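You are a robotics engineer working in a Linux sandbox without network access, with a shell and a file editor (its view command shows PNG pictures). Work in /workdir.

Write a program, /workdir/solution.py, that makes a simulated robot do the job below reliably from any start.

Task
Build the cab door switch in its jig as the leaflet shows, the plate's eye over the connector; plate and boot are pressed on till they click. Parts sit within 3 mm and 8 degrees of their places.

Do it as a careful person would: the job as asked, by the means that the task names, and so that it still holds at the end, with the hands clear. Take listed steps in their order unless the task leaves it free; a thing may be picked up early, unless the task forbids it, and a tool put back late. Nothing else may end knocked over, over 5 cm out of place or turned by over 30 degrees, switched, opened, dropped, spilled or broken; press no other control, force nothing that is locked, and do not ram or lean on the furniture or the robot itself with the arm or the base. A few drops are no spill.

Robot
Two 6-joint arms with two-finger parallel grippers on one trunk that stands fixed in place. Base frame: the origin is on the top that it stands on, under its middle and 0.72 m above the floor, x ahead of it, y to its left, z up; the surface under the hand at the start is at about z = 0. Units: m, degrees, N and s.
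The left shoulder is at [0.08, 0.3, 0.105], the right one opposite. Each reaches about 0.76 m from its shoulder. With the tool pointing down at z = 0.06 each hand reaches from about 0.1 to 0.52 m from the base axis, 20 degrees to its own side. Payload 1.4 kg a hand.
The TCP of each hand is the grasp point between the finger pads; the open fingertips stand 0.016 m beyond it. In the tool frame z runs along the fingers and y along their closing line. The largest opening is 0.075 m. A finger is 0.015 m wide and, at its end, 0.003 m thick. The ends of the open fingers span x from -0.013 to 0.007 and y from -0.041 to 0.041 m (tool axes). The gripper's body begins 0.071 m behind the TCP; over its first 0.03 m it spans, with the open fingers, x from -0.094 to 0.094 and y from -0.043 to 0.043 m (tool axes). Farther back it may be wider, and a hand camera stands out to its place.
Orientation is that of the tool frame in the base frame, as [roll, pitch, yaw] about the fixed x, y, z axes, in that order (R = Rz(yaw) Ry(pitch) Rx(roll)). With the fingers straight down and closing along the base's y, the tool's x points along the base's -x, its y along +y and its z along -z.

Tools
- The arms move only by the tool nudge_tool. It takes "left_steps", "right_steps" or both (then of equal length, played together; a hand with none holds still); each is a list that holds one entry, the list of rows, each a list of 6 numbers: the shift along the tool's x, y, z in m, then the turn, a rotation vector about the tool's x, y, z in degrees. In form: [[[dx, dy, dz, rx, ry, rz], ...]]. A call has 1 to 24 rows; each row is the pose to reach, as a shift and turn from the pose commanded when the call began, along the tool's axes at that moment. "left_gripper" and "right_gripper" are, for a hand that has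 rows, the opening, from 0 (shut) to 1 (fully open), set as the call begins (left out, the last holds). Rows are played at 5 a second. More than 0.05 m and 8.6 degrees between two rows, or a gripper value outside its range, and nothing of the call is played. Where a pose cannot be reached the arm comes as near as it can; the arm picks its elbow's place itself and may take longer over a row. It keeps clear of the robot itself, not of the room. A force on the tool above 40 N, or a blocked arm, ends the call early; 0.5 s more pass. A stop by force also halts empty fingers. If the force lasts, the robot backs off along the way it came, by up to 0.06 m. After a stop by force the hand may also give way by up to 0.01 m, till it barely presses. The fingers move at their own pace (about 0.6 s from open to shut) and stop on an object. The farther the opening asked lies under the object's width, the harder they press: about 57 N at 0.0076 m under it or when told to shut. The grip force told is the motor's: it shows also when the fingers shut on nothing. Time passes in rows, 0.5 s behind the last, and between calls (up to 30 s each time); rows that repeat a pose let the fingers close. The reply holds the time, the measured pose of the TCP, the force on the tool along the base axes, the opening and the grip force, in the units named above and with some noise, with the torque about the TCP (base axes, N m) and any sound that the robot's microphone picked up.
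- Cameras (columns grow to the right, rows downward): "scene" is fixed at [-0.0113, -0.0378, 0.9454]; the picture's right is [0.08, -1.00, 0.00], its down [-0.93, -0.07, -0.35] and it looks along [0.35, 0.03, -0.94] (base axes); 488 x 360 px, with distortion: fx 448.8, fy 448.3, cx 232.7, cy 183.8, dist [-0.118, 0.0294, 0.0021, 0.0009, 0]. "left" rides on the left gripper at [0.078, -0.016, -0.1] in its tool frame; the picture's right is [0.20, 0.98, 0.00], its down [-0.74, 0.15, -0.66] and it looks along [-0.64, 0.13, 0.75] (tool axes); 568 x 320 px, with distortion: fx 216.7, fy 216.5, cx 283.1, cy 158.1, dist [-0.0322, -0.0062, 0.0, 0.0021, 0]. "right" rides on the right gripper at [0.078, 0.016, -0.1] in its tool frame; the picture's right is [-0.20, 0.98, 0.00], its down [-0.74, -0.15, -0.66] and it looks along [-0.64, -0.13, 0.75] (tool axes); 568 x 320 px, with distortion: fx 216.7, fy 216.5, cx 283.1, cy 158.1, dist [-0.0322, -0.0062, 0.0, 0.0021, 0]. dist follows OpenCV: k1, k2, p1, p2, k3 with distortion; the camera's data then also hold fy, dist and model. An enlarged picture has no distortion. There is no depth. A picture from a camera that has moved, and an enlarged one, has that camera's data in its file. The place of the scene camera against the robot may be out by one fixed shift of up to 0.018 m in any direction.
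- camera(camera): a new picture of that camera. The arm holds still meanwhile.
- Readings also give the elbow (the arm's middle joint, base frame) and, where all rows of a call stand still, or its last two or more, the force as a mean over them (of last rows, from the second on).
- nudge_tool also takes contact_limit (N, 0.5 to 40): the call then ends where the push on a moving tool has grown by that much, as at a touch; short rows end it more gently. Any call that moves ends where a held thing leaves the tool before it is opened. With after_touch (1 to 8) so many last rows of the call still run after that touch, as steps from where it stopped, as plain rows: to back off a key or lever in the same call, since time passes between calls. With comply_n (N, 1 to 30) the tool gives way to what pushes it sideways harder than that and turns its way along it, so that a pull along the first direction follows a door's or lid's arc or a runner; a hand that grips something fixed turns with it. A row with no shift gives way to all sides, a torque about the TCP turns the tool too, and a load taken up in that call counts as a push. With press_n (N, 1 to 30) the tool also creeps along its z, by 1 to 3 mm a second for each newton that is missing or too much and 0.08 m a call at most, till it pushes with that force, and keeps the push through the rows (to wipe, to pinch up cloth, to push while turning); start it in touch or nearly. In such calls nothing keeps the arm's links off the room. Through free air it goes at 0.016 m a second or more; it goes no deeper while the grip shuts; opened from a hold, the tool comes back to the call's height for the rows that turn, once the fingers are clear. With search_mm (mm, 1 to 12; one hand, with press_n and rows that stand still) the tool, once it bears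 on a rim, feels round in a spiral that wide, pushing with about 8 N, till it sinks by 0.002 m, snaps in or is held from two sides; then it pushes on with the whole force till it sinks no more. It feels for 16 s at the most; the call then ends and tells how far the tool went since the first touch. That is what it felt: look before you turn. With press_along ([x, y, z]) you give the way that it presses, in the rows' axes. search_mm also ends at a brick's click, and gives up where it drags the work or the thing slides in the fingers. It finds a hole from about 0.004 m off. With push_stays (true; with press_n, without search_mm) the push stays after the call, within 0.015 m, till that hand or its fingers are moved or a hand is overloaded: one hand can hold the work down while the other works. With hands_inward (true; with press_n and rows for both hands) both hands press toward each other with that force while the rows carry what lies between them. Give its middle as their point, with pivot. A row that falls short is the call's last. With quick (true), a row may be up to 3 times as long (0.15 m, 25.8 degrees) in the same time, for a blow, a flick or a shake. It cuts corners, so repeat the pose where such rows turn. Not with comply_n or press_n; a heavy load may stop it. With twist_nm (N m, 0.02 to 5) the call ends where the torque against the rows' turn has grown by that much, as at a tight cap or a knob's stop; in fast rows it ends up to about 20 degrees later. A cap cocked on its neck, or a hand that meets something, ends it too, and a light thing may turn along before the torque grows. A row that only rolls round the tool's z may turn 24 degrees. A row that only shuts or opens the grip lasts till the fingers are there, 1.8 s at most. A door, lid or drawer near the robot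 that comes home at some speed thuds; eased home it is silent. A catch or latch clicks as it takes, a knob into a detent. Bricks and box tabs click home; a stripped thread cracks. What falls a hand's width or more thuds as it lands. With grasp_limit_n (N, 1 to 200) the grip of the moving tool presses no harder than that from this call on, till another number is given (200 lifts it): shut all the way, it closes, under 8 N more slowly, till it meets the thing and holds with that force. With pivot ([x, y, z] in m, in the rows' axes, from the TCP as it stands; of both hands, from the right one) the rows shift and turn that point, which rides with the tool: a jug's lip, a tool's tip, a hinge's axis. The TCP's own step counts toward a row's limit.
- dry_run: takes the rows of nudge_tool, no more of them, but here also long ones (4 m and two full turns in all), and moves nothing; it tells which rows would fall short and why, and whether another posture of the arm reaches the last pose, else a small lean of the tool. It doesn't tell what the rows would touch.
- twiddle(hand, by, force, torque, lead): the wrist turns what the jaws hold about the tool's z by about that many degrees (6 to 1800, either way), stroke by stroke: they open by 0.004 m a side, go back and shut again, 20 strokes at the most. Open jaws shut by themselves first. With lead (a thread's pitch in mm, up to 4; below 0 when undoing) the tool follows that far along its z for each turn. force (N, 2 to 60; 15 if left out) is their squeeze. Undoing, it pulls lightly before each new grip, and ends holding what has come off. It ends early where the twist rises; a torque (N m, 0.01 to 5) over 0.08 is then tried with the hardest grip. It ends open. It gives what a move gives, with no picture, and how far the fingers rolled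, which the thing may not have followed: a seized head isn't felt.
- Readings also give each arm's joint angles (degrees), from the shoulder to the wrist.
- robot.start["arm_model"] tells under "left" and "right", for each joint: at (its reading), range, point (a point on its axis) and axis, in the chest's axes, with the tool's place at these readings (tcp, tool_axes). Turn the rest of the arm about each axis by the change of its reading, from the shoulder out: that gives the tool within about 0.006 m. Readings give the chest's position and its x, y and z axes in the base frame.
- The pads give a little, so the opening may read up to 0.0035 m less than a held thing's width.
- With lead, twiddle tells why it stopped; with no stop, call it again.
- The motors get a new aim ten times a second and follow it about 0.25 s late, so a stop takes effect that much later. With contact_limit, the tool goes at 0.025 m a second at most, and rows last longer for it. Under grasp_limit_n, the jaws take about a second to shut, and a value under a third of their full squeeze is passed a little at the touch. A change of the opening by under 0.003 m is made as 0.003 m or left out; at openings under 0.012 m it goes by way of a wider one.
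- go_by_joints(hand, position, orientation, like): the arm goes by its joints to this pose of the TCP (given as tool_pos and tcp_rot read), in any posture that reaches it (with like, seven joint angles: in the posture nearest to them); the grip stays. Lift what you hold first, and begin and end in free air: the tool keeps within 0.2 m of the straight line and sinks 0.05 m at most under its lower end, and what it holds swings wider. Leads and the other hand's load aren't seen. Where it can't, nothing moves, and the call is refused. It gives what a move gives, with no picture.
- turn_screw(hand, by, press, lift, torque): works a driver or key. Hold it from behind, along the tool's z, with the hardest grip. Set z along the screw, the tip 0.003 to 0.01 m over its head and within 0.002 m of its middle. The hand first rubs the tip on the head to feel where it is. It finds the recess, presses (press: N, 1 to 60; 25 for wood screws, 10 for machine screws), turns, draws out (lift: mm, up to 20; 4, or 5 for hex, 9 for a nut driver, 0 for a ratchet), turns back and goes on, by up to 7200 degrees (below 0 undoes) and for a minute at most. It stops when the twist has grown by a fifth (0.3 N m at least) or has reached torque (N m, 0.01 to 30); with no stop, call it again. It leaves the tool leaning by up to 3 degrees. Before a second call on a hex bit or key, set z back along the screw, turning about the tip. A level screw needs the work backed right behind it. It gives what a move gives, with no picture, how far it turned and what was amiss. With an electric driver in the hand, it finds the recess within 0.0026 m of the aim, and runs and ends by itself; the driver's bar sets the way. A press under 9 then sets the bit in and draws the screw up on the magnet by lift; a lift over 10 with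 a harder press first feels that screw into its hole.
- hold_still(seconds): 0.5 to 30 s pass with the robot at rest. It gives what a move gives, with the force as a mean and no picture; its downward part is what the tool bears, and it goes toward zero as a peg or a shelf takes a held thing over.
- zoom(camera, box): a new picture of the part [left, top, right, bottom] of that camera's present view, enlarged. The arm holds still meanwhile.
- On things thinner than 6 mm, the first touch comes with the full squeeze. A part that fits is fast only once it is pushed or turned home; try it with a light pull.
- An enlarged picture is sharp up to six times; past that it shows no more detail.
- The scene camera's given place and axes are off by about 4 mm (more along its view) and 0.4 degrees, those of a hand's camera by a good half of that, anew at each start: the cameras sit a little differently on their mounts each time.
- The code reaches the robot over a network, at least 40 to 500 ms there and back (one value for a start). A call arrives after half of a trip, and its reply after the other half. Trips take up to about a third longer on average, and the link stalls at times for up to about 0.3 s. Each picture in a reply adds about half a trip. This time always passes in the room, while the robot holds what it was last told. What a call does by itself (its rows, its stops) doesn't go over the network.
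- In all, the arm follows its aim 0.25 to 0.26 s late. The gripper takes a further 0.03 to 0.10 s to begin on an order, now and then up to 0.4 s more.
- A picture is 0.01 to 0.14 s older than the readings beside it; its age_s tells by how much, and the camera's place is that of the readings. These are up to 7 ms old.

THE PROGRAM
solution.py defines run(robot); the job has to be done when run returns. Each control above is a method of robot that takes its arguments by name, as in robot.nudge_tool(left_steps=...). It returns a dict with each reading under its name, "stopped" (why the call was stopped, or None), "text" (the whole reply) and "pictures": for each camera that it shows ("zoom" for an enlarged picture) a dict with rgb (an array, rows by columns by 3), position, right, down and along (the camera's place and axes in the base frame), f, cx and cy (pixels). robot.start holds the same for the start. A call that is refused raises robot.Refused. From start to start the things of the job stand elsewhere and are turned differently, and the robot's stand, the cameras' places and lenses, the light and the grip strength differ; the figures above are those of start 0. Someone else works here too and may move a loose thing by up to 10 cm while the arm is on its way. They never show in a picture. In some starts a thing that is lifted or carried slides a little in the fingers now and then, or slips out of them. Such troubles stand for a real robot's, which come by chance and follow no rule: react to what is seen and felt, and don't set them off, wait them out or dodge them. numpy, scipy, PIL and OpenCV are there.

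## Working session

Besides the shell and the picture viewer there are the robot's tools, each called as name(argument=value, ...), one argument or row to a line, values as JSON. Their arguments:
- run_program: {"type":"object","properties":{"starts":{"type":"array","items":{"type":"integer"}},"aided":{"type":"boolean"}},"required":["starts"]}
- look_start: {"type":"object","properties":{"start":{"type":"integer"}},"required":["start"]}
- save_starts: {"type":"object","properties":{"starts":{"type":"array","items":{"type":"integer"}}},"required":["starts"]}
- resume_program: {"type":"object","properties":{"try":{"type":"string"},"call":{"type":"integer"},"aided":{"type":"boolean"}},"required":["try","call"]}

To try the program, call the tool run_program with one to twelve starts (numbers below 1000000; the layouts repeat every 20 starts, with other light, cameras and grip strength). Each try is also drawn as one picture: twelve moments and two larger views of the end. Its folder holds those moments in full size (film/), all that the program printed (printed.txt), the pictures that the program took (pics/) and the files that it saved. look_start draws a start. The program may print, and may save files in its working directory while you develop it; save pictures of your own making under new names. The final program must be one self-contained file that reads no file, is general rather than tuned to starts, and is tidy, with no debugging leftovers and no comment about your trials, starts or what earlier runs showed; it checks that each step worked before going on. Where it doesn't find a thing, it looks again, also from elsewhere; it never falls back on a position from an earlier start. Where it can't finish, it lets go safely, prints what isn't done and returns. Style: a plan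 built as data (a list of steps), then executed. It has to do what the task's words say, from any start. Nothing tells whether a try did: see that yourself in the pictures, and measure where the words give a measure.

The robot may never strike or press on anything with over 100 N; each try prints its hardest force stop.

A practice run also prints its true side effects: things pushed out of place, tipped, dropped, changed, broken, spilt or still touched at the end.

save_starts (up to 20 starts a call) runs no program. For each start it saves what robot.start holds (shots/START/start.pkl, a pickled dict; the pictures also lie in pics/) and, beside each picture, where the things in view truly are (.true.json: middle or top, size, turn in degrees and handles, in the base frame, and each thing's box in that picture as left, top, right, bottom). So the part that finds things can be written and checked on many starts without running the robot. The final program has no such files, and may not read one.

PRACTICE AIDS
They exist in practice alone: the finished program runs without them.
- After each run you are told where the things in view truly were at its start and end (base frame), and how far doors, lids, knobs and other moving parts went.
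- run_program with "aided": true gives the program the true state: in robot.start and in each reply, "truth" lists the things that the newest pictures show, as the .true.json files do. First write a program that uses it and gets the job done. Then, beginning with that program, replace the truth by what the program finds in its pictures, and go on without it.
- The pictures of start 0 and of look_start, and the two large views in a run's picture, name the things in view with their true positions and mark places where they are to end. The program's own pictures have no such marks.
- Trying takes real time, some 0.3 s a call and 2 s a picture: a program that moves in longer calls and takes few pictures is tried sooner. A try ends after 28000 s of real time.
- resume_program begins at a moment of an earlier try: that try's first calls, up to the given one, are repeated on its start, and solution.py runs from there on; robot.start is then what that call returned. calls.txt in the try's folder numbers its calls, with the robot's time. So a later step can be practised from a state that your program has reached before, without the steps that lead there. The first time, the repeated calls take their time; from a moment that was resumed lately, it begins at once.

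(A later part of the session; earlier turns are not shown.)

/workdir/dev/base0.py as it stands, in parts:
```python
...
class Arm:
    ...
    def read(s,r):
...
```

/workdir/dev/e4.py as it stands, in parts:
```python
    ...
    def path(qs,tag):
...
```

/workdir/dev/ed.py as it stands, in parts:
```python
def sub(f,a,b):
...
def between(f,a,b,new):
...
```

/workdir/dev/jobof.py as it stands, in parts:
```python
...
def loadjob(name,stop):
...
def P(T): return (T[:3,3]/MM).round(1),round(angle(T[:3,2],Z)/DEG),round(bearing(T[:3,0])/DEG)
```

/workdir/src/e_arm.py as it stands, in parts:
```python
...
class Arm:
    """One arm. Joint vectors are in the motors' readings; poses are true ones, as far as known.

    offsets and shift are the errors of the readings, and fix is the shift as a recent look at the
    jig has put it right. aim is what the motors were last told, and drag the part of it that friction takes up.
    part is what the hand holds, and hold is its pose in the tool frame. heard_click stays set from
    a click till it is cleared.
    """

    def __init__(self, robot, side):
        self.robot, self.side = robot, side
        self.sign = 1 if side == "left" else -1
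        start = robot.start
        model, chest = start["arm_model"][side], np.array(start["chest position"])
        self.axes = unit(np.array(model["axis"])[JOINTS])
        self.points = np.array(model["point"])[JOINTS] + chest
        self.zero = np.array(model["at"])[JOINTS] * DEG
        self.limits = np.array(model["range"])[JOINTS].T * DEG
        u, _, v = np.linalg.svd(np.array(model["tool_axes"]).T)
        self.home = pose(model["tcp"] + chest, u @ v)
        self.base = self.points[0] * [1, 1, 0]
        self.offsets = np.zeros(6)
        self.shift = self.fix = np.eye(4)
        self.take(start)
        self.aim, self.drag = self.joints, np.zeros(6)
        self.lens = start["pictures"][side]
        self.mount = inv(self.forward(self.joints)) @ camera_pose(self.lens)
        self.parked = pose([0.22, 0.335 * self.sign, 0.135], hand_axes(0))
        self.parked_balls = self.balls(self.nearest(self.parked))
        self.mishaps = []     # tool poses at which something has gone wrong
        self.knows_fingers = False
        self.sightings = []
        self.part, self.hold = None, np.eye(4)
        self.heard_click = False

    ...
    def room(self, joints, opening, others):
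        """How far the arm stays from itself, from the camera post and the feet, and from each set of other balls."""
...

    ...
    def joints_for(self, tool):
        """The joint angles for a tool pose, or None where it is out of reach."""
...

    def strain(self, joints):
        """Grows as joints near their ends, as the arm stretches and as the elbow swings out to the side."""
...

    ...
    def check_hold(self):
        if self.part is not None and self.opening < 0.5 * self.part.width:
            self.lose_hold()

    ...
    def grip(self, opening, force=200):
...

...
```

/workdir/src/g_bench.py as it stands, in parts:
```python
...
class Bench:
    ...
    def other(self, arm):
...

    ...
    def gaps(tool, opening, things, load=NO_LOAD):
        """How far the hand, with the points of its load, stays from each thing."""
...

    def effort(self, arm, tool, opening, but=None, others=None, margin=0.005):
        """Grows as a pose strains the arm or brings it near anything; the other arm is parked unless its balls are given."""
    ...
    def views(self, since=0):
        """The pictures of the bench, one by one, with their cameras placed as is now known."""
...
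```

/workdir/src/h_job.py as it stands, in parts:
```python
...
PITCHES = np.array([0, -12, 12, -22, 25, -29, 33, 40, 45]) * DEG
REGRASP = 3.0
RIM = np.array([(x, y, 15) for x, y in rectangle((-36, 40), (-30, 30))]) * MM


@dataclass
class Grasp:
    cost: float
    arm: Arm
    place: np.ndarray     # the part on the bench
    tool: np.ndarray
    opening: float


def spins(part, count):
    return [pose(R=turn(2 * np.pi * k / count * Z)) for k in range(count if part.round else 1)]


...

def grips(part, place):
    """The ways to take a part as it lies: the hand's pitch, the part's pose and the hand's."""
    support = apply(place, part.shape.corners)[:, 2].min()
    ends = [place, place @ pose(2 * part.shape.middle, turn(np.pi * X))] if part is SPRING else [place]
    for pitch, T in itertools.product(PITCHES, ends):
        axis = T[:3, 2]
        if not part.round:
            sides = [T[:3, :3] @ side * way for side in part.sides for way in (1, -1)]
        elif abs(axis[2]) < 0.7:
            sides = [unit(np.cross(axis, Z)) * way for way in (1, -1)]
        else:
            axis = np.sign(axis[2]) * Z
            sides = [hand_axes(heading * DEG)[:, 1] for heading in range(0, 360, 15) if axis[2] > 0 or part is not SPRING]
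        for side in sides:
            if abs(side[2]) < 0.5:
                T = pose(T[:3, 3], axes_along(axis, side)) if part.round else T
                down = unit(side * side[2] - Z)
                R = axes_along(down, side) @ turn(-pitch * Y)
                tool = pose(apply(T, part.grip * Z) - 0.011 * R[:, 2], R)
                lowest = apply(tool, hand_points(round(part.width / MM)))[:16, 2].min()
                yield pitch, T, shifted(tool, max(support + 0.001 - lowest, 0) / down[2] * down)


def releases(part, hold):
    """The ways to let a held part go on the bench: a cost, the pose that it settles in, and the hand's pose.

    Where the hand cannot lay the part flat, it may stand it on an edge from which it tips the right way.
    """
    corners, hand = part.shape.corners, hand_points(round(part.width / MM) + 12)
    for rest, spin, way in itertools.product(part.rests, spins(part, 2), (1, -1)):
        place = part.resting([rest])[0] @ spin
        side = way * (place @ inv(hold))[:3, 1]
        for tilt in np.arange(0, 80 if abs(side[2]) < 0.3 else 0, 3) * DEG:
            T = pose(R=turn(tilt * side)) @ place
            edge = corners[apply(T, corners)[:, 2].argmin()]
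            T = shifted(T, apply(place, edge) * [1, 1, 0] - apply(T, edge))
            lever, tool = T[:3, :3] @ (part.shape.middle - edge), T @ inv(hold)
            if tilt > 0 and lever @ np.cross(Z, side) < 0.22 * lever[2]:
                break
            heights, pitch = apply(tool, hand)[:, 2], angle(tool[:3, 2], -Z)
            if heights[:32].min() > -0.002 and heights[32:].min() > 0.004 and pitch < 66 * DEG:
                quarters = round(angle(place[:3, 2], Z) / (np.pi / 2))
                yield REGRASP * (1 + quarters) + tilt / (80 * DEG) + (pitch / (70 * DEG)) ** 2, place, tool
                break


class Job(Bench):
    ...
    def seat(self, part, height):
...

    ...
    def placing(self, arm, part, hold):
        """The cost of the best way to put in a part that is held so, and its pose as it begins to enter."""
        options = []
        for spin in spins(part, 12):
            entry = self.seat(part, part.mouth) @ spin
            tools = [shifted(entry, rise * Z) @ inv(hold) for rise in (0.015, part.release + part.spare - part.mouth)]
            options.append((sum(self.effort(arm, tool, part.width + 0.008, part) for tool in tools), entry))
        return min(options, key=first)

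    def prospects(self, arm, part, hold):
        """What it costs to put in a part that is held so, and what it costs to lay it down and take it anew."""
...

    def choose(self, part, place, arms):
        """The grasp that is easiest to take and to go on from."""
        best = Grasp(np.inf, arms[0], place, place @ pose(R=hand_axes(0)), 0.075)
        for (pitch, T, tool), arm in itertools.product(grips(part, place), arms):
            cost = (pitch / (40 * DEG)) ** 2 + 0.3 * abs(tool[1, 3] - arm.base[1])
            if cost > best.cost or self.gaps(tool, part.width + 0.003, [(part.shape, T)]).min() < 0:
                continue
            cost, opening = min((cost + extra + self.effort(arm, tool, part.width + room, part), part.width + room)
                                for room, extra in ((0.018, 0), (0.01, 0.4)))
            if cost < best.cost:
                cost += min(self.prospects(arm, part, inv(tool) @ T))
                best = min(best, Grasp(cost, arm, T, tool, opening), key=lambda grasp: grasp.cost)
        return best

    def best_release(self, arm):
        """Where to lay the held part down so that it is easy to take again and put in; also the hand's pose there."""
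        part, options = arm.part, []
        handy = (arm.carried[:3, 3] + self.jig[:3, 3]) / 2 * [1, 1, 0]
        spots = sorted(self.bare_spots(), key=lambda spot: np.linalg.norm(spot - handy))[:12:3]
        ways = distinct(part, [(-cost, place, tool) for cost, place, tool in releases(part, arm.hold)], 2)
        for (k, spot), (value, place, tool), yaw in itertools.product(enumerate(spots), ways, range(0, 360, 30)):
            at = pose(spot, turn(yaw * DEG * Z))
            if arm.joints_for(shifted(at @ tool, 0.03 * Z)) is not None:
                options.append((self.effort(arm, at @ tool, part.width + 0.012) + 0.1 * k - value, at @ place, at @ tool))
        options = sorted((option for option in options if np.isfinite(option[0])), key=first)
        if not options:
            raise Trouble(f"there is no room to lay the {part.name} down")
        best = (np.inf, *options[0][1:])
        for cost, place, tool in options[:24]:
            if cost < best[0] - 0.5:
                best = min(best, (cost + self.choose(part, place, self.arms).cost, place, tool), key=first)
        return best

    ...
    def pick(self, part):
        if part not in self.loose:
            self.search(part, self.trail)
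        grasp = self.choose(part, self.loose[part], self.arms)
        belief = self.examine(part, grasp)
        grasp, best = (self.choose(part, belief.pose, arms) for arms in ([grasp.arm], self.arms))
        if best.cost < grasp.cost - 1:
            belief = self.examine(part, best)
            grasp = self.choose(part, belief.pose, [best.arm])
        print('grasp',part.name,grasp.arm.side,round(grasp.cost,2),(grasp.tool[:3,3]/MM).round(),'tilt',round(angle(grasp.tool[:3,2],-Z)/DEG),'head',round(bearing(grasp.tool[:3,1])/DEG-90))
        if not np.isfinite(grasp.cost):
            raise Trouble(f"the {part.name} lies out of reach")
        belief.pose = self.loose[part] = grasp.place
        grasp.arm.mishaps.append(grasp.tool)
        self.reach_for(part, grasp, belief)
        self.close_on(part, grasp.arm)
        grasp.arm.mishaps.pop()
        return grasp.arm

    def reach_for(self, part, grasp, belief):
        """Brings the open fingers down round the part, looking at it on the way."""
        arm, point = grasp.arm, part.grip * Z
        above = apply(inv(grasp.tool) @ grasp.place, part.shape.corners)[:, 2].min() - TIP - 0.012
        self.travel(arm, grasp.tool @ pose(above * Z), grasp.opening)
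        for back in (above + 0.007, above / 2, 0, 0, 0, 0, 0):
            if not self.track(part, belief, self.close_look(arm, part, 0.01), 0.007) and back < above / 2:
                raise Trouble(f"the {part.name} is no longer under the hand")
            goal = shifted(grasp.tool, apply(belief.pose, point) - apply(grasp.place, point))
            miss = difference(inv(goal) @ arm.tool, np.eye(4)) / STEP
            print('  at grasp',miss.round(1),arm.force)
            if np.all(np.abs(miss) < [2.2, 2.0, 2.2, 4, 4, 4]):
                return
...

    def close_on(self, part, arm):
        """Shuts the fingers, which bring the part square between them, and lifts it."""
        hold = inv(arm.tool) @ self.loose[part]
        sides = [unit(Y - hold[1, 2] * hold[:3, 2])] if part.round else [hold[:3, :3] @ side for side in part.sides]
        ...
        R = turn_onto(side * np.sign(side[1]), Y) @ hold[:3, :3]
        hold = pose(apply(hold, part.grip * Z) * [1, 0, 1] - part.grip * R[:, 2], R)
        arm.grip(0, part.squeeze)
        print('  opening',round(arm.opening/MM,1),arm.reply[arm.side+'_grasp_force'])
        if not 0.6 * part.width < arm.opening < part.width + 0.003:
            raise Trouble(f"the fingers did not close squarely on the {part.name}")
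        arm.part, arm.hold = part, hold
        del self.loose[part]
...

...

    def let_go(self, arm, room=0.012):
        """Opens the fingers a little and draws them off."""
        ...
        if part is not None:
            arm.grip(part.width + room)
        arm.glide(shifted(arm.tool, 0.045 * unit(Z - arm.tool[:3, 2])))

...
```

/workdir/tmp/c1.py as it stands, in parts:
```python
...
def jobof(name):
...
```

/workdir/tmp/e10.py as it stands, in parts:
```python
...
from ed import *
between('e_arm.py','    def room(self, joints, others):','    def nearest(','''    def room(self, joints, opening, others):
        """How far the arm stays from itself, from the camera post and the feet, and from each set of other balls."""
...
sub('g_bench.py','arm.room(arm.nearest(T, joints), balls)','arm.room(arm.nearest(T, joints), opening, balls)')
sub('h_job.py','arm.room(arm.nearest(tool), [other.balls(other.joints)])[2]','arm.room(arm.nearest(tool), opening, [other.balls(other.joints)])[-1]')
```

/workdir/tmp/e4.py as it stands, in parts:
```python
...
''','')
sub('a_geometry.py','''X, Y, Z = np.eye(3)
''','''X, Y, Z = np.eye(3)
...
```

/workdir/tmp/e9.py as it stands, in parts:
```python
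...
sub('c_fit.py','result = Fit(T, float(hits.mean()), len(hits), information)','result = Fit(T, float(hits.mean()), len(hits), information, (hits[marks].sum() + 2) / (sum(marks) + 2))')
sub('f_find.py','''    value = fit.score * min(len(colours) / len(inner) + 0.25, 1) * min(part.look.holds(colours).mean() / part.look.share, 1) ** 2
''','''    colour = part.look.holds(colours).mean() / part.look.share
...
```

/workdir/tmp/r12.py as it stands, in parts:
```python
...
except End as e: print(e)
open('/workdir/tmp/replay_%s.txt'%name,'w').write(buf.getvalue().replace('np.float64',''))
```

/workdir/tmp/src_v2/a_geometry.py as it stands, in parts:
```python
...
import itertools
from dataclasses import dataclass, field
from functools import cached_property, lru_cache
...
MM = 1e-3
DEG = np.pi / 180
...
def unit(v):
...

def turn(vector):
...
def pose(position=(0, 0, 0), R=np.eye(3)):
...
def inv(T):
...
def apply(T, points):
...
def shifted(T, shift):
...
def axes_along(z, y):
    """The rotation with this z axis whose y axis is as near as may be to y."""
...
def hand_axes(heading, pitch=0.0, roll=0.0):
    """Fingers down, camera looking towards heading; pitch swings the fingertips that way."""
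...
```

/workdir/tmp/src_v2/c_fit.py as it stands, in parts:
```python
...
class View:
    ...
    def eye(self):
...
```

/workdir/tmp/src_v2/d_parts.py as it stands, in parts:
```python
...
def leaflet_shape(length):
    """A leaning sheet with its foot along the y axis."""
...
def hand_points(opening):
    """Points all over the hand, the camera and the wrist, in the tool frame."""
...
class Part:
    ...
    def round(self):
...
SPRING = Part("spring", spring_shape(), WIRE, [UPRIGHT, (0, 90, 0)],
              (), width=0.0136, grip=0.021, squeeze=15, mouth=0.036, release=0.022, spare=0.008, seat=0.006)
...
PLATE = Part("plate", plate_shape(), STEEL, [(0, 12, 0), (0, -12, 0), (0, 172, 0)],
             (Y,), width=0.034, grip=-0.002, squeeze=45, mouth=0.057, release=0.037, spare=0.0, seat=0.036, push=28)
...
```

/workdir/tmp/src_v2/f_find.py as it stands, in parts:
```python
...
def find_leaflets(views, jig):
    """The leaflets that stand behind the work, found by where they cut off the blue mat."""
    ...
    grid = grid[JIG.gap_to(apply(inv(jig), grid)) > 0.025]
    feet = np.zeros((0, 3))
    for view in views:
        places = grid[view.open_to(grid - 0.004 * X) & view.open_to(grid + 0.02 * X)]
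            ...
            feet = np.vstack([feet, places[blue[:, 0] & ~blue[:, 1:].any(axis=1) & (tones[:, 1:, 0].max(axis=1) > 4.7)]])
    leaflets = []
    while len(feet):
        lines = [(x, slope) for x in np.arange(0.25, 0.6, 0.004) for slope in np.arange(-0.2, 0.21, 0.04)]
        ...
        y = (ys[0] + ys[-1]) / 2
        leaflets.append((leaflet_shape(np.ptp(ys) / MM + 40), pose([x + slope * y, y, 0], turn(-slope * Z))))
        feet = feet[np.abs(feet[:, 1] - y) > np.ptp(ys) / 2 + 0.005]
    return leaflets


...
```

```bash
cd /workdir && export OMP_NUM_THREADS=1 OPENBLAS_NUM_THREADS=1; cat > tmp/r16.py <<'EOF'
exec(open('/workdir/dev/jobof.py').read())
job=loadjob('021_start147',171)
T=job.loose[PLATE]
res=[]
for arm in job.arms:
 arm.fix=arm.shift
 for skew,roll,pitch in itertools.product(range(0,360,15),(-5,0,5),(-35,-29,-22,-12,0,12,25,33,45)):
     R=T[:3,:3]@hand_axes(skew*DEG)@turn(roll*DEG*X)@turn(-pitch*DEG*Y); op=0.028
     tool=pose(apply(T,[0,0,0.004])-13*MM*R[:,2],R)
     low=apply(inv(T)@tool,hand_points(18))[:16,2].min(); tool=shifted(tool,(0.0025-low)*T[:3,2])
     if job.gaps(tool,op,job.boards).min()<-0.001 or job.gaps(tool,op,job.walls[:1]).min()<0.002: continue
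     q=arm.joints_for(tool)
     if q is None: continue
     res.append((round(job.effort(arm,tool,op,PLATE),2),arm.side,skew,roll,pitch,(arm.room(q,op,[job.other(arm).parked_balls])/MM).round(),(job.gaps(tool,op,job.boards+job.walls[:1]+[(PLATE.shape,T)])/MM).round(1),round(arm.strain(q),2),(q/DEG).round()))
for key in (0,5):
  for r in sorted([r for r in res if abs(r[3])==key],key=first)[:6]: print(r)
EOF
python3 tmp/r16.py | sed 's/np.float64//g;s/array//g'
```

```text
((5.06), 'left', 120, 0, -29, ([  3., 210.,  22., 448.]), ([9.3, 4.6, 0.5]), (0.0), ([ -9.,  -2., 148.,  61.,  66.,  10.]))
((5.72), 'left', 105, 0, -22, ([ -1., 195.,  27., 433.]), ([9.2, 8.9, 0.5]), (0.0), ([  3., -11., 148.,  61.,  68.,   9.]))
((6.12), 'left', 105, 0, -29, ([ -3., 196.,  26., 435.]), ([ 9.3, 11.7,  0.5]), (0.0), ([  2.,  -2., 145.,  62.,  67.,   6.]))
((6.7), 'left', 105, 0, -35, ([ -2., 197.,  25., 436.]), ([ 9.1, 12.2,  0.5]), (0.0), ([  2.,   6., 143.,  63.,  67.,   4.]))
((7.37), 'left', 90, 0, -35, ([ -5., 183.,  28., 423.]), ([ 9.6, 13.5,  0.5]), (0.0), ([ 13.,   5., 140.,  64.,  69.,   1.]))
((9.32), 'left', 75, 0, -35, ([ -8., 170.,  23., 402.]), ([ 4.9, 15.6,  0.5]), (0.0), ([ 23.,   4., 138.,  64.,  72.,  -2.]))
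((1.11), 'left', 105, -5, -35, ([ 10., 193.,  25., 432.]), ([ 8.2, 12.8,  0.1]), (0.0), ([  5.,   6., 142.,  64.,  69.,   9.]))
((1.2), 'left', 105, -5, -29, ([ 10., 192.,  25., 430.]), ([ 9.3, 12.3,  0.1]), (0.0), ([  6.,  -2., 144.,  63.,  70.,  12.]))
((1.88), 'left', 90, -5, -35, ([  6., 179.,  27., 419.]), ([ 9.3, 14.5,  0.1]), (0.0), ([ 16.,   5., 139.,  64.,  72.,   6.]))
((1.96), 'left', 105, -5, -22, ([  7., 190.,  26., 428.]), ([ 9.3, 11.8,  0.1]), (0.0), ([  7., -11., 147.,  62.,  71.,  15.]))
((2.77), 'left', 120, -5, -29, ([  6., 207.,  22., 444.]), ([8.8, 8.9, 0.1]), (0.0), ([ -5.,  -1., 147.,  62.,  68.,  15.]))
((2.88), 'left', 90, -5, -29, ([  3., 179.,  28., 419.]), ([ 9.3, 13.5,  0.1]), (0.0), ([ 16.,  -2., 142.,  63.,  72.,   8.]))
```

```bash
cd /workdir && export OMP_NUM_THREADS=1 OPENBLAS_NUM_THREADS=1; cat > tmp/e11.py <<'EOF'
import sys; sys.path.insert(0,'dev')
from ed import *
sub('f_find.py','''    feet = np.zeros((0, 3))
''','''    feet, seen = np.zeros((0, 3)), np.zeros((0, 3))
''')
sub('f_find.py','''    leaflets = []
    while len(feet):''','''            seen = np.vstack([seen, np.c_[places[:, :2], blue[:, 0]]])
    leaflets = []
    while len(feet):''')
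sub('f_find.py','''        leaflets.append((leaflet_shape(np.ptp(ys) / MM + 40), pose([x + slope * y, y, 0], turn(-slope * Z))))
        feet = feet[np.abs(feet[:, 1] - y) > np.ptp(ys) / 2 + 0.005]
''','''        mat_behind = seen[(np.abs(seen[:, 0] - x - slope * seen[:, 1] - 0.05) < 0.03) & (np.abs(seen[:, 1] - y) < 0.4 * np.ptp(ys)), 2]
        print('  leaflet',round(x+slope*y,3),round(y,3),round(np.ptp(ys),2),len(mat_behind),round(mat_behind.mean(),2))
        real = mat_behind.sum() <= 0.15 * len(mat_behind)
        if real:
            leaflets.append((leaflet_shape(np.ptp(ys) / MM + 40), pose([x + slope * y, y, 0], turn(-slope * Z))))
        feet = feet[(np.abs(feet[:, 1] - y) > np.ptp(ys) / 2 + 0.005) | (not real) & (np.abs(feet[:, 0] - x - slope * feet[:, 1]) > 0.012)]
''')
between('h_job.py','@dataclass\nclass Grasp:','def spins(','''@dataclass
class Grasp:
    place: np.ndarray     # the part on the bench
    tool: np.ndarray
    point: np.ndarray     # where the pads take the part, in its own frame
    width: float          # of the part there
    cost: float
    arm: Arm = None
    opening: float = 0.075


''')
between('h_job.py','def grips(part, place):','def releases(','''def pinch(part, place, point, width, side, pitch, cost=0.0, deeper=0.0):
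    """The grasp that closes along a direction on a point of a part, as deep as the ground under the part allows."""
    down = unit(side * side[2] - Z)
    R = axes_along(down, side) @ turn(-pitch * Y)
    tool = pose(apply(place, point) - 0.011 * R[:, 2] + deeper * down, R)
    spare = apply(tool, hand_points(round(width / MM)))[:16, 2].min() - apply(place, part.shape.corners)[:, 2].min() - 0.001
    return Grasp(place, shifted(tool, max(-spare, 0) / down[2] * down), point, width, cost + (pitch / (40 * DEG)) ** 2)


def grips(part, place):
    """The ways to take a part as it lies. A plate that is hemmed in may be drawn out by its nose."""
    ends = [place, place @ pose(2 * part.shape.middle, turn(np.pi * X))] if part is SPRING else [place]
    for pitch, T in itertools.product(PITCHES, ends):
        axis = T[:3, 2]
        if not part.round:
            sides = [T[:3, :3] @ side * way for side in part.sides for way in (1, -1)]
        elif abs(axis[2]) < 0.7:
            sides = [unit(np.cross(axis, Z)) * way for way in (1, -1)]
        else:
            axis = np.sign(axis[2]) * Z
            sides = [hand_axes(heading * DEG)[:, 1] for heading in range(0, 360, 15) if axis[2] > 0 or part is not SPRING]
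        for side in sides:
            if abs(side[2]) < 0.5:
                yield pinch(part, pose(T[:3, 3], axes_along(axis, side)) if part.round else T, part.grip * Z, part.width, side, pitch)
    for (skew, roll), (along, width), way in itertools.product(SLANTS if part is PLATE else [], NOSE, (1, -1)):
        side = way * place[:3, :3] @ turn(skew * Z) @ turn(roll * X) @ Y
        cost = 2 + abs(skew) + 4 * abs(roll)
        for pitch in PITCHES if abs(side[2]) < 0.5 else []:
            yield pinch(part, place, [along, 0, MM], width, side, pitch, cost, width / 2 * abs(np.sin(roll)) - 0.002)


''')
sub('h_job.py','REGRASP = 3.0\n','''NOSE = np.array([(26, 31), (34, 28), (42, 25)]) * MM    # places along the plate, and its width there
SLANTS = np.array(list(itertools.product((0, -15, 15, -30, 30), (0, -8, 8, -15, 15)))) * DEG
REGRASP = 3.0
''')
between('h_job.py','    def choose(self, part, place, arms):','    def best_release(','''    def choose(self, part, place, arms):
        """The grasp that is easiest to take and to go on from."""
        best = Grasp(place, place @ pose(R=hand_axes(0)), part.grip * Z, part.width, np.inf, arms[0])
        for grasp, arm in ((grasp, arm) for grasp in grips(part, place) for arm in arms):
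            tool, cost = grasp.tool, grasp.cost + 0.3 * abs(grasp.tool[1, 3] - arm.base[1])
            if cost > best.cost or self.gaps(tool, grasp.width + 0.003, [(part.shape, grasp.place)]).min() < 0:
                continue
            cost, opening = min((cost + extra + self.effort(arm, tool, grasp.width + room, part), grasp.width + room)
                                for room, extra in ((0.018, 0), (0.01, 0.4)))
            if cost < best.cost:
                cost += min(self.prospects(arm, part, inv(tool) @ grasp.place))
                best = min(best, replace(grasp, cost=cost, arm=arm, opening=opening), key=lambda grasp: grasp.cost)
        return best

''')
sub('a_geometry.py','import dataclass, field','import dataclass, field, replace')
sub('h_job.py','''        options = []
        for spin in spins(part, 12):''','''        centred = np.linalg.norm(apply(inv(hold), 0.011 * Z)[:2]) < 0.02
        options = [(np.inf, self.seat(part, part.mouth))]
        for spin in spins(part, 12) if centred else []:''')
sub('h_job.py','self.close_on(part, grasp.arm)','self.close_on(part, grasp)')
sub('h_job.py','arm, point = grasp.arm, part.grip * Z','arm, point = grasp.arm, grasp.point')
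sub('h_job.py','''    def close_on(self, part, arm):
        """Shuts the fingers, which bring the part square between them, and lifts it."""
''','''    def close_on(self, part, grasp):
        """Shuts the fingers, which bring the part square between them, and lifts it."""
        arm = grasp.arm
''')
sub('h_job.py','hold = pose(apply(hold, part.grip * Z) * [1, 0, 1] - part.grip * R[:, 2], R)','hold = pose(apply(hold, grasp.point) * [1, 0, 1] - R @ grasp.point, R)')
sub('h_job.py','if not 0.6 * part.width < arm.opening < part.width + 0.003:','if not 0.6 * grasp.width < arm.opening < grasp.width + 0.003:')
sub('h_job.py','arm.part, arm.hold = part, hold','arm.part, arm.hold, arm.span = part, hold, arm.opening')
sub('h_job.py','arm.grip(part.width + room)','arm.grip(arm.span + 0.014)')
sub('h_job.py','def let_go(self, arm, room=0.012):','def let_go(self, arm):')
sub('e_arm.py','self.opening < 0.5 * self.part.width','self.opening < 0.55 * self.span')
sub('e_arm.py','self.part, self.hold = None, np.eye(4)','self.part, self.hold, self.span = None, np.eye(4), 0.0')
sub('e_arm.py','''part is what the hand holds, and hold is its pose in the tool frame. heard_click stays set from
    a click till it is cleared.''','''part is what the hand holds, hold its pose in the tool frame and span the opening at which it
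    was taken. heard_click stays set from a click till it is cleared.''')
EOF
python3 tmp/e11.py; grep -h opening runs/021*/debug.txt | awk '{print $2}' | sort -n | tr '\n' ' '; cat > tmp/r17.py <<'EOF'
exec(open('/workdir/dev/jobof.py').read())
import time
job=loadjob('021_start147',171); t=time.time()
for a in job.arms: a.fix=a.shift
for k in range(3):
    g=job.choose(PLATE,job.loose[PLATE],job.arms); a=g.arm; q=a.joints_for(g.tool)
    print(round(time.time()-t),a.side,round(g.cost,2),g.point,g.opening,P(g.tool),(a.room(q,g.opening,[job.other(a).parked_balls])/MM).round(),(job.gaps(g.tool,g.opening,job.boards+job.walls[:1])/MM).round(1),(inv(g.place)@g.tool)[:3,1].round(2)); a.mishaps.append(g.tool)
for f in sorted(glob.glob('/workdir/tmp/job_*_0.pkl')):
    name=f[17:-6]; job=loadjob(name,0); del job.walls[1:]; print(name); find_leaflets(job.views(),job.jig)
EOF
python3 tmp/r17.py | sed 's/np.float64//g;s/array//g' | tr '\n' ' ' | sed 's/ 0[12][0-9]_start/\n/g'
```

```text
10.6 10.6 10.7 10.8 10.9 11.0 11.0 11.0 13.0 13.0 13.1 13.1 13.2 13.2 13.2 13.3 20.2 20.3 20.5 20.5 20.6 22.1 22.4 27.1 27.2 27.2 27.3 27.3 27.3 27.3 27.4 27.4 33.1 33.3 33.3 33.3 33.4 33.4 33.5 10 left 9.39 [(0.042), 0, 0.001] 0.043 (([119.4, 185.4,  38. ]), 166, 59) [  8. 108.  17. 331.] [1.7 9.8] [ 0.5   0.87 -0.  ] 19 left 10.12 [(0.042), 0, 0.001] 0.043 (([117.8, 177.3,  33.5]), 148, 101) [ 22.  17.  35. 197.] [ 0.6 15.8] [-0.    0.97  0.26] 29 left 10.39 [(0.042), 0, 0.001] 0.043 (([119.4, 185.4,  38. ]), 166, 59) [  8. 108.  17. 331.] [1.7 9.8] [ 0.5   0.87 -0.  ]
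12   leaflet 0.389 -0.01 0.42 2003 0.0   leaflet 0.393 0.335 0.09 240 0.0
102   leaflet 0.407 -0.065 0.41 1493 0.0   leaflet 0.441 0.345 0.11 235 0.0
104   leaflet 0.525 -0.025 0.41 881 0.0   leaflet 0.493 0.305 0.13 260 0.0
110   leaflet 0.522 0.005 0.41 651 0.0
116   leaflet 0.499 0.005 0.45 1415 0.0   leaflet 0.49 0.32 0.16 348 0.0
120   leaflet 0.484 0.045 0.41 1268 0.0
121   leaflet 0.515 -0.015 0.41 933 0.0
123   leaflet 0.48 -0.125 0.41 1705 0.0   leaflet 0.491 0.295 0.21 564 0.0
124   leaflet 0.525 -0.03 0.42 855 0.0   leaflet 0.491 0.305 0.13 251 0.0
125   leaflet 0.46 -0.08 0.42 1602 0.0   leaflet 0.442 0.29 0.2 630 0.0
126   leaflet 0.517 0.06 0.42 910 0.0
131   leaflet 0.439 0.12 0.54 1658 0.02
135   leaflet 0.517 -0.085 0.41 662 0.0
127   leaflet 0.409 -0.04 0.4 1041 0.0
133   leaflet 0.348 -0.04 0.4 1817 0.0   leaflet 0.26 0.225 0.11 546 0.7
134   leaflet 0.311 -0.08 0.42 2115 0.0   leaflet 0.393 0.34 0.1 210 0.0
139   leaflet 0.519 -0.085 0.41 1171 0.0   leaflet 0.491 0.305 0.13 251 0.0 
```

```bash
cd /workdir && wc -l src/*.py && cat src/a_geometry.py src/e_arm.py
```

```text
   98 src/a_geometry.py
  107 src/b_shapes.py
  232 src/c_fit.py
  200 src/d_parts.py
  300 src/e_arm.py
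  188 src/f_find.py
  277 src/g_bench.py
  499 src/h_job.py
   51 src/i_plan.py
 1952 total
import copy
import itertools
from dataclasses import dataclass, field, replace
from functools import cached_property, lru_cache
from operator import itemgetter

import cv2
import numpy as np
from scipy.ndimage import maximum_filter1d
from scipy.optimize import least_squares
from scipy.spatial import ConvexHull
from scipy.spatial.distance import cdist
from scipy.spatial.transform import Rotation

MM = 1e-3
DEG = np.pi / 180
STEP = np.repeat([MM, DEG], 3)
X, Y, Z = np.eye(3)
first = itemgetter(0)


# ---------------------------------------------------------------- poses (4 x 4 matrices)

def unit(v):
    return v / np.maximum(np.linalg.norm(v, axis=-1, keepdims=True), 1e-12)


def turn(vector):
    return cv2.Rodrigues(np.asarray(vector, float))[0]


def turn_vector(R):
    return Rotation.from_matrix(R).as_rotvec()


def turn_onto(a, b):
    """The smallest rotation that takes direction a to direction b."""
    axis = np.cross(a, b)
    if np.linalg.norm(axis) < 1e-9:
        axis = np.cross(a, [0.48, 0.6, 0.64])
    return turn(unit(axis) * angle(a, b))


def angle(a, b):
    return np.arctan2(np.linalg.norm(np.cross(a, b)), np.dot(a, b))


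def bearing(v):
    return np.arctan2(v[1], v[0])


def wrap(a):
    return (a + np.pi) % (2 * np.pi) - np.pi


def pose(position=(0, 0, 0), R=np.eye(3)):
    T = np.eye(4)
    T[:3, :3], T[:3, 3] = R, position
    return T


def inv(T):
    return pose(-T[:3, :3].T @ T[:3, 3], T[:3, :3].T)


def apply(T, points):
    return np.asarray(points, float) @ T[:3, :3].T + T[:3, 3]


def shifted(T, shift):
    return pose(T[:3, 3] + shift, T[:3, :3])


def moved(T, step):
    """T shifted by step[:3] and turned about its own origin by step[3:], in the outer axes."""
    return pose(T[:3, 3] + step[:3], turn(step[3:]) @ T[:3, :3])


def difference(A, B):
    """The step with moved(B, step) == A."""
    return np.r_[A[:3, 3] - B[:3, 3], turn_vector(A[:3, :3] @ B[:3, :3].T)]


def with_spin(T, like):
    """T turned about its own z axis so that it faces as nearly as may be as the other pose does."""
    return pose(T[:3, 3], turn_onto(like[:3, 2], T[:3, 2]) @ like[:3, :3])


def axes_along(z, y):
    """The rotation with this z axis whose y axis is as near as may be to y."""
    x = unit(np.cross(y, z))
    return np.c_[x, np.cross(unit(z), x), unit(z)]


def hand_axes(heading, pitch=0.0, roll=0.0):
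    """Fingers down, camera looking towards heading; pitch swings the fingertips that way."""
    return turn(heading * Z) @ turn(-pitch * Y) @ turn(roll * X) @ np.diag([-1.0, 1, -1])



# ---------------------------------------------------------------- the arms

JOINTS = [0, 1, 3, 4, 5, 6]
APPROACH = np.array([1, 1, 1, -1, 1, 1])
RUN_UP = np.array([1.0, 1.8, 1.5, 1.5, 1.5, 1.5]) * DEG
EASE = (1, 1, 0.6, 0.3, 0.15, 0.05, 0)
DRAG = np.array([0.15, 0.57, 0.2, 0.2, 0.3, 0.25]) * DEG
STIFFNESS = np.array([80, 80, 80, 10, 10, 10])
TIP = 16 * MM
NO_LOAD = np.zeros((0, 3))
# Balls that fill the left arm: link (upper arm, forearm, wrist, hand), middle in its axes, and radius, in mm.
BALLS = np.array([
    (0, -21, -5, 15, 55), (0, 32, 4, 5, 59), (0, 98, 0, 0, 39), (0, 150, 0, 0, 38), (0, 200, 0, 0, 40), (0, 258, 0, 0, 48),
    (1, 44, -10, 30, 49), (1, 100, 2, 29, 31), (1, 146, 4, 21, 32), (1, 203, 0, 12, 39), (1, 255, -3, -3, 47),
    (2, 79, 3, 32, 34), (2, 107, 0, 23, 32),
    (3, -46, 0, -151, 32), (3, -93, -7, -96, 9), (3, -97, 46, -61, 1), (3, -88, -55, -71, 7), (3, -39, 37, -72, 4),
    (3, -42, -42, -83, 7), (3, 0, 36, -74, 6), (3, 6, -30, -69, 3), (3, 86, -17, -110, 9), (3, 26, -9, -115, 5),
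    (3, 3, 48, -22, 8), (3, -4, -39, -29, 18), (3, -11, 0, -4, 9)])
LINKS, RADII = BALLS[:, 0], BALLS[:, 4] * MM
FOOT = np.array([86, 208, 48]) * MM    # the inner front top corner of the box round the left arm's foot
ROOM = 16 * MM                         # the robot does not come nearer than this to itself


class Trouble(Exception):
    """Something did not go as planned."""


class Slip(Trouble):
    """A part has left the fingers near a place."""

    def __init__(self, part, place):
        super().__init__(f"the {part.name} has slipped out of the fingers")
        self.place = place


def shortfall(shares):
    """Grows as any of the shares falls below one."""
    return np.square(np.maximum(1 - np.asarray(shares), 0)).sum()


def camera_pose(picture):
    u, _, v = np.linalg.svd(np.c_[picture["right"], picture["down"], picture["along"]])
    return pose(picture["position"], u @ v)


class Arm:
    """One arm. Joint vectors are in the motors' readings; poses are true ones, as far as known.

    offsets and shift are the errors of the readings, and fix is the shift as a recent look at the
    jig has put it right. aim is what the motors were last told, and drag the part of it that friction takes up.
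    part is what the hand holds, hold its pose in the tool frame and span the opening at which it
    was taken. heard_click stays set from a click till it is cleared.
    """

    def __init__(self, robot, side):
        self.robot, self.side = robot, side
        self.sign = 1 if side == "left" else -1
        start = robot.start
        model, chest = start["arm_model"][side], np.array(start["chest position"])
        self.axes = unit(np.array(model["axis"])[JOINTS])
        self.points = np.array(model["point"])[JOINTS] + chest
        self.zero = np.array(model["at"])[JOINTS] * DEG
        self.limits = np.array(model["range"])[JOINTS].T * DEG
        u, _, v = np.linalg.svd(np.array(model["tool_axes"]).T)
        self.home = pose(model["tcp"] + chest, u @ v)
        self.base = self.points[0] * [1, 1, 0]
        self.offsets = np.zeros(6)
        self.shift = self.fix = np.eye(4)
        self.take(start)
        self.aim, self.drag = self.joints, np.zeros(6)
        self.lens = start["pictures"][side]
        self.mount = inv(self.forward(self.joints)) @ camera_pose(self.lens)
        self.parked = pose([0.22, 0.335 * self.sign, 0.135], hand_axes(0))
        self.parked_balls = self.balls(self.nearest(self.parked))
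        self.mishaps = []     # tool poses at which something has gone wrong
        self.knows_fingers = False
        self.sightings = []
        self.part, self.hold, self.span = None, np.eye(4), 0.0
        self.heard_click = False

    @property
    def carried(self):
        return self.tool @ self.hold

    @property
    def load(self):
        """The corners of what the hand holds, in the tool frame."""
        return NO_LOAD if self.part is None else apply(self.hold, self.part.shape.corners)

    # Kinematics

    def chain(self, joints):
        """The tool's pose, and each joint's axis and place."""
        T, axes, points = np.eye(4), [], []
        for axis, point, swing in zip(self.axes, self.points, joints - self.zero):
            axes.append(T[:3, :3] @ axis)
            points.append(T[:3, :3] @ point + T[:3, 3])
            R = turn(axis * swing)
            T = T @ pose(point - R @ point, R)
        return T @ self.home, np.array(axes), np.array(points)

    def forward(self, joints):
        return self.chain(joints)[0]

    def jacobian(self, joints):
        T, axes, points = self.chain(joints)
        return np.c_[np.cross(axes, T[:3, 3] - points), axes].T

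    def balls(self, joints):
        T, axes, points = self.chain(joints)
        frames = [pose(points[k], axes_along(np.cross(points[k + 1] - points[k], axes[k]), axes[k])) for k in (1, 2, 3)] + [T]
        return np.vstack([apply(frame, BALLS[LINKS == k, 1:4] * [MM, self.sign * MM, MM]) for k, frame in enumerate(frames)])

    def room(self, joints, opening, others):
        """How far the arm stays from itself, from the camera post and the feet, and from each set of other balls."""
        balls, hand = self.balls(joints), apply(self.forward(joints), hand_points(round(opening / MM)))
        own, *across = (cdist(balls, centres) - RADII - RADII[:, None] for centres in (balls, *others))
        post = np.hypot(balls[:, 0] - 0.049 + 0.46 * balls[:, 2], balls[:, 1]) - 0.027 - RADII
        feet = np.linalg.norm(np.maximum((np.abs(hand) - FOOT) * [1, -1, 1], 0), axis=1)
        return np.array([own[LINKS > 1][:, LINKS == 0].min(), post.min(), feet.min(), *(gaps.min() for gaps in across)])

    def nearest(self, tool, joints=None):
        """The joint angles that bring the tool nearest to a pose, its place counting most."""
        if joints is None:
            joints = self.zero.copy()
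            joints[0] += self.axes[0, 2] * bearing(apply(tool, [-0.045, 0, -0.13]) - self.base)
            joints[5] += self.axes[5, 2] * wrap(bearing(tool[:3, 1]) - bearing(self.forward(joints)[:3, 1]))
        goal, weights = inv(self.fix) @ tool, np.repeat([1, 0.1], 3)
        low, high = self.limits + [[DEG], [-DEG]]
        for _ in range(20):
            joints = np.clip(joints, low, high)
            J = self.jacobian(joints + self.offsets) * weights[:, None]
            miss = difference(goal, self.forward(joints + self.offsets)) * weights
            pull = J.T @ miss
            J = J * ~((joints <= low) & (pull < 0) | (joints >= high) & (pull > 0))
            step = np.linalg.solve(J.T @ J + (1e-6 + miss @ miss) * np.eye(6), J.T @ miss)
            if np.abs(step).max() < 1e-4:
                break
            joints = joints + step * min(1, 0.5 / np.abs(step).max())
        return np.clip(joints, low, high)

    def tool_at(self, joints):
        return self.fix @ self.forward(joints + self.offsets)

    @property
    def tool(self):
        return self.tool_at(self.joints)

    def joints_for(self, tool):
        """The joint angles for a tool pose, or None where it is out of reach."""
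        joints = self.nearest(tool)
        miss = difference(self.tool_at(joints), tool) / STEP
        return joints if np.abs(miss).max() < 0.3 else None

    def strain(self, joints):
        """Grows as joints near their ends, as the arm stretches and as the elbow swings out to the side."""
        room = np.minimum(joints - self.limits[0], self.limits[1] - joints) / (np.array([10, 10, 10, 4, 28, 10]) * DEG)
        elbow = self.chain(joints)[2][2]
        return shortfall([*room, joints[2] / (50 * DEG)]) + 4 * shortfall([(0.4 + elbow[1]) / 0.04])

    # Moving

    def take(self, reply):
        self.reply = reply
        read = pose(reply[self.side + "_tool_pos"],
                    Rotation.from_euler("xyz", reply[self.side + "_tcp_rot"], degrees=True).as_matrix())
        rough = np.array(reply[self.side + "_joint angles"])[JOINTS] * DEG
        J, miss = self.jacobian(rough) / STEP[:, None], difference(read, self.forward(rough)) / STEP
        self.joints = rough + np.linalg.solve(J.T @ J + np.eye(6) / DEG ** 2, J.T @ miss)
        self.opening = max(reply[self.side + "_opening"], 0)
        self.force = np.array(reply[self.side + "_contact_force"])

    def play(self, aims, opening=None, **options):
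        """Sends joint aims as rows, and tells whether all of them were played."""
        if opening is not None:
            options[self.side + "_gripper"] = float(np.clip(opening / 0.075, 0, 1))
        for start in range(0, len(aims), 24):
            chunk, back = aims[start:start + 24], inv(self.forward(self.aim))
            rows = [(difference(back @ self.forward(aim), np.eye(4)) / np.repeat([1, DEG], 3)).tolist() for aim in chunk]
            reply = self.robot.nudge_tool(**{self.side + "_steps": [rows]}, **options)
            self.take(reply)
            said = reply["text"].lower()
            self.heard_click |= "snap" in said or "click" in said
            self.aim = chunk[-1]
            if reply["stopped"] or "short by" in said:
                print('   !!',self.side,reply["stopped"],said[said.find('row'):][:120] if 'short by' in said else '')
                self.aim, self.drag = self.joints, np.zeros(6)
                if "held thing left" in said:
                    self.lose_hold()
                return False
        return True

    def check_hold(self):
        if self.part is not None and self.opening < 0.55 * self.span:
            self.lose_hold()

    def lose_hold(self):
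        part, self.part = self.part, None
        if part is not None:
            raise Slip(part, (self.tool @ self.hold)[:3, 3])

    def spaced(self, waypoints):
        """Joint aims through the waypoints, within the joints' ranges and no farther apart than a row may be."""
        aims, last = [], self.aim
        for goal in waypoints:
            goal = np.clip(goal, *(self.limits + [[0.3 * DEG], [-0.3 * DEG]]))
            steps = [self.jacobian(joints) @ (goal - last) for joints in (last, goal)]
            length = max(max(np.linalg.norm(s[:3]) / 0.03, np.linalg.norm(s[3:]) / (7 * DEG)) for s in steps)
            aims += list(np.linspace(last, goal, int(length) + 2)[1:])
            last = goal
        return aims

    def line(self, goal, joints, stride=0.02):
        """Joint angles along a straight line from where the joints put the tool."""
        start = self.tool_at(joints)
        step, path = difference(goal, start), []
        count = int(max(np.linalg.norm(step[:3]) / stride, np.linalg.norm(step[3:]) / (6 * DEG))) + 1
        for k in range(count):
            joints = self.nearest(moved(start, step * (k + 1) / count), joints)
            path.append(joints)
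        return path

    def land(self, joints, which=np.ones(6), by=(), **options):
        """Runs the chosen joints up to their angles from the usual side, so that friction acts as foreseen."""
        goal = np.where(which, joints + APPROACH * DRAG, self.aim - self.drag)
        self.drag = which * APPROACH * DRAG
        if self.play(self.spaced([*by, *(goal - share * which * APPROACH * RUN_UP for share in EASE)]), **options):
            self.aim = self.aim - 0.4 * which * np.clip(joints - self.joints, -2 * DEG, 2 * DEG)
        self.check_hold()

    def follow(self, path, **options):
        """Moves the joints along a short path from where they are, allowing for friction."""
        rest = self.aim - self.drag - self.joints
        self.drag = DRAG * np.clip((path[-1] - self.joints) / (0.15 * DEG), -1, 1)
        self.play(self.spaced([joints + rest + self.drag for joints in path]), **options)
        self.check_hold()

    def glide(self, goal, stride=0.006, **options):
        self.follow(self.line(goal, self.joints, stride), **options)

    def lowered(self, joints, height):
        """The joints with the shoulder alone turned till the held part is at a height."""
        joints = joints.copy()
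        for _ in range(3):
            here, there = ((self.tool_at(joints + step * np.eye(6)[1]) @ self.hold)[2, 3] for step in (0, 0.01))
            joints[1] += 0.01 * (height - here) / (there - here)
        return joints

    def press(self, point, most, travel):
        """Pushes straight down on a point ever harder, till something clicks or gives way, and eases off again."""
        start, rest = self.tool, self.aim
        force = np.r_[-Z, np.cross(point - start[:3, 3], -Z)]
        give = self.jacobian(self.joints).T @ force / STIFFNESS
        for push in np.arange(0, most, 4.0):
            if self.heard_click or start[2, 3] - self.tool[2, 3] > travel:
                break
            if not self.play(self.spaced([rest + (push + more) * give for more in (2, 4, 4)])):
                break
            print('    press',push+4,self.force,((self.tool[:3,3]-start[:3,3])/MM).round(1),self.heard_click)
        self.drag = np.zeros(6)
        self.play(self.spaced(np.linspace(self.aim, self.joints, 5)[1:]))

    def grip(self, opening, force=200):
        self.play([self.aim] * 2, opening, grasp_limit_n=force)

    # Seeing

    def blocker(self):
        return hand_shape(round(self.opening / MM)), self.tool, 0.8 * MM

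    def picture(self, box):
        reply = self.robot.zoom(camera=self.side, box=[float(b) for b in box])
        view = View(reply["pictures"]["zoom"], self.tool @ self.mount)
        view.blockers = [self.blocker()]
        return view

    def look_at(self, points, margin=0.008):
        """An enlarged picture that holds the points."""
        p = apply(inv(self.tool @ self.mount), points)
        size = np.array(self.lens["rgb"].shape[1::-1], float)
        pixels = [self.lens["cx"], self.lens["cy"]] + self.lens["f"] * p[:, :2] / np.maximum(p[:, 2:], 0.03)
        pad = self.lens["f"] * margin / max(p[:, 2].mean(), 0.03)
        low, high = np.clip([pixels.min(axis=0) - pad, pixels.max(axis=0) + pad], 0, size)
        half = size * np.clip(((high - low) / size).max(), 1 / 6, 1) / 2
        centre = np.clip((low + high) / 2, half, size - half)
        return self.picture([*(centre - half), *(centre + half)])

    def find_own_fingers(self):
        """Corrects the camera's mount by where the fingers show."""
        fingers = hand_shape(round(self.opening / MM))
        view = self.look_at(apply(self.tool, fingers.edges[fingers.edges[:, 0, 2] > -0.03, 0]))
        view.camera, view.blockers = self.mount, []
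        spread = [3 * MM] * 3 + [0.15 * DEG] * 3
        fits = [fit_shape(fingers, [view], pose(x * X), spread, (6, 4, 2, 1, 0.6), np.eye(4)) for x in (-0.005, 0, 0.005)]
        best = max(fits, key=lambda fit: fit.score)
        if best.score > 0.5:
            self.mount = inv(best.pose) @ self.mount
        return best.score > 0.5
```

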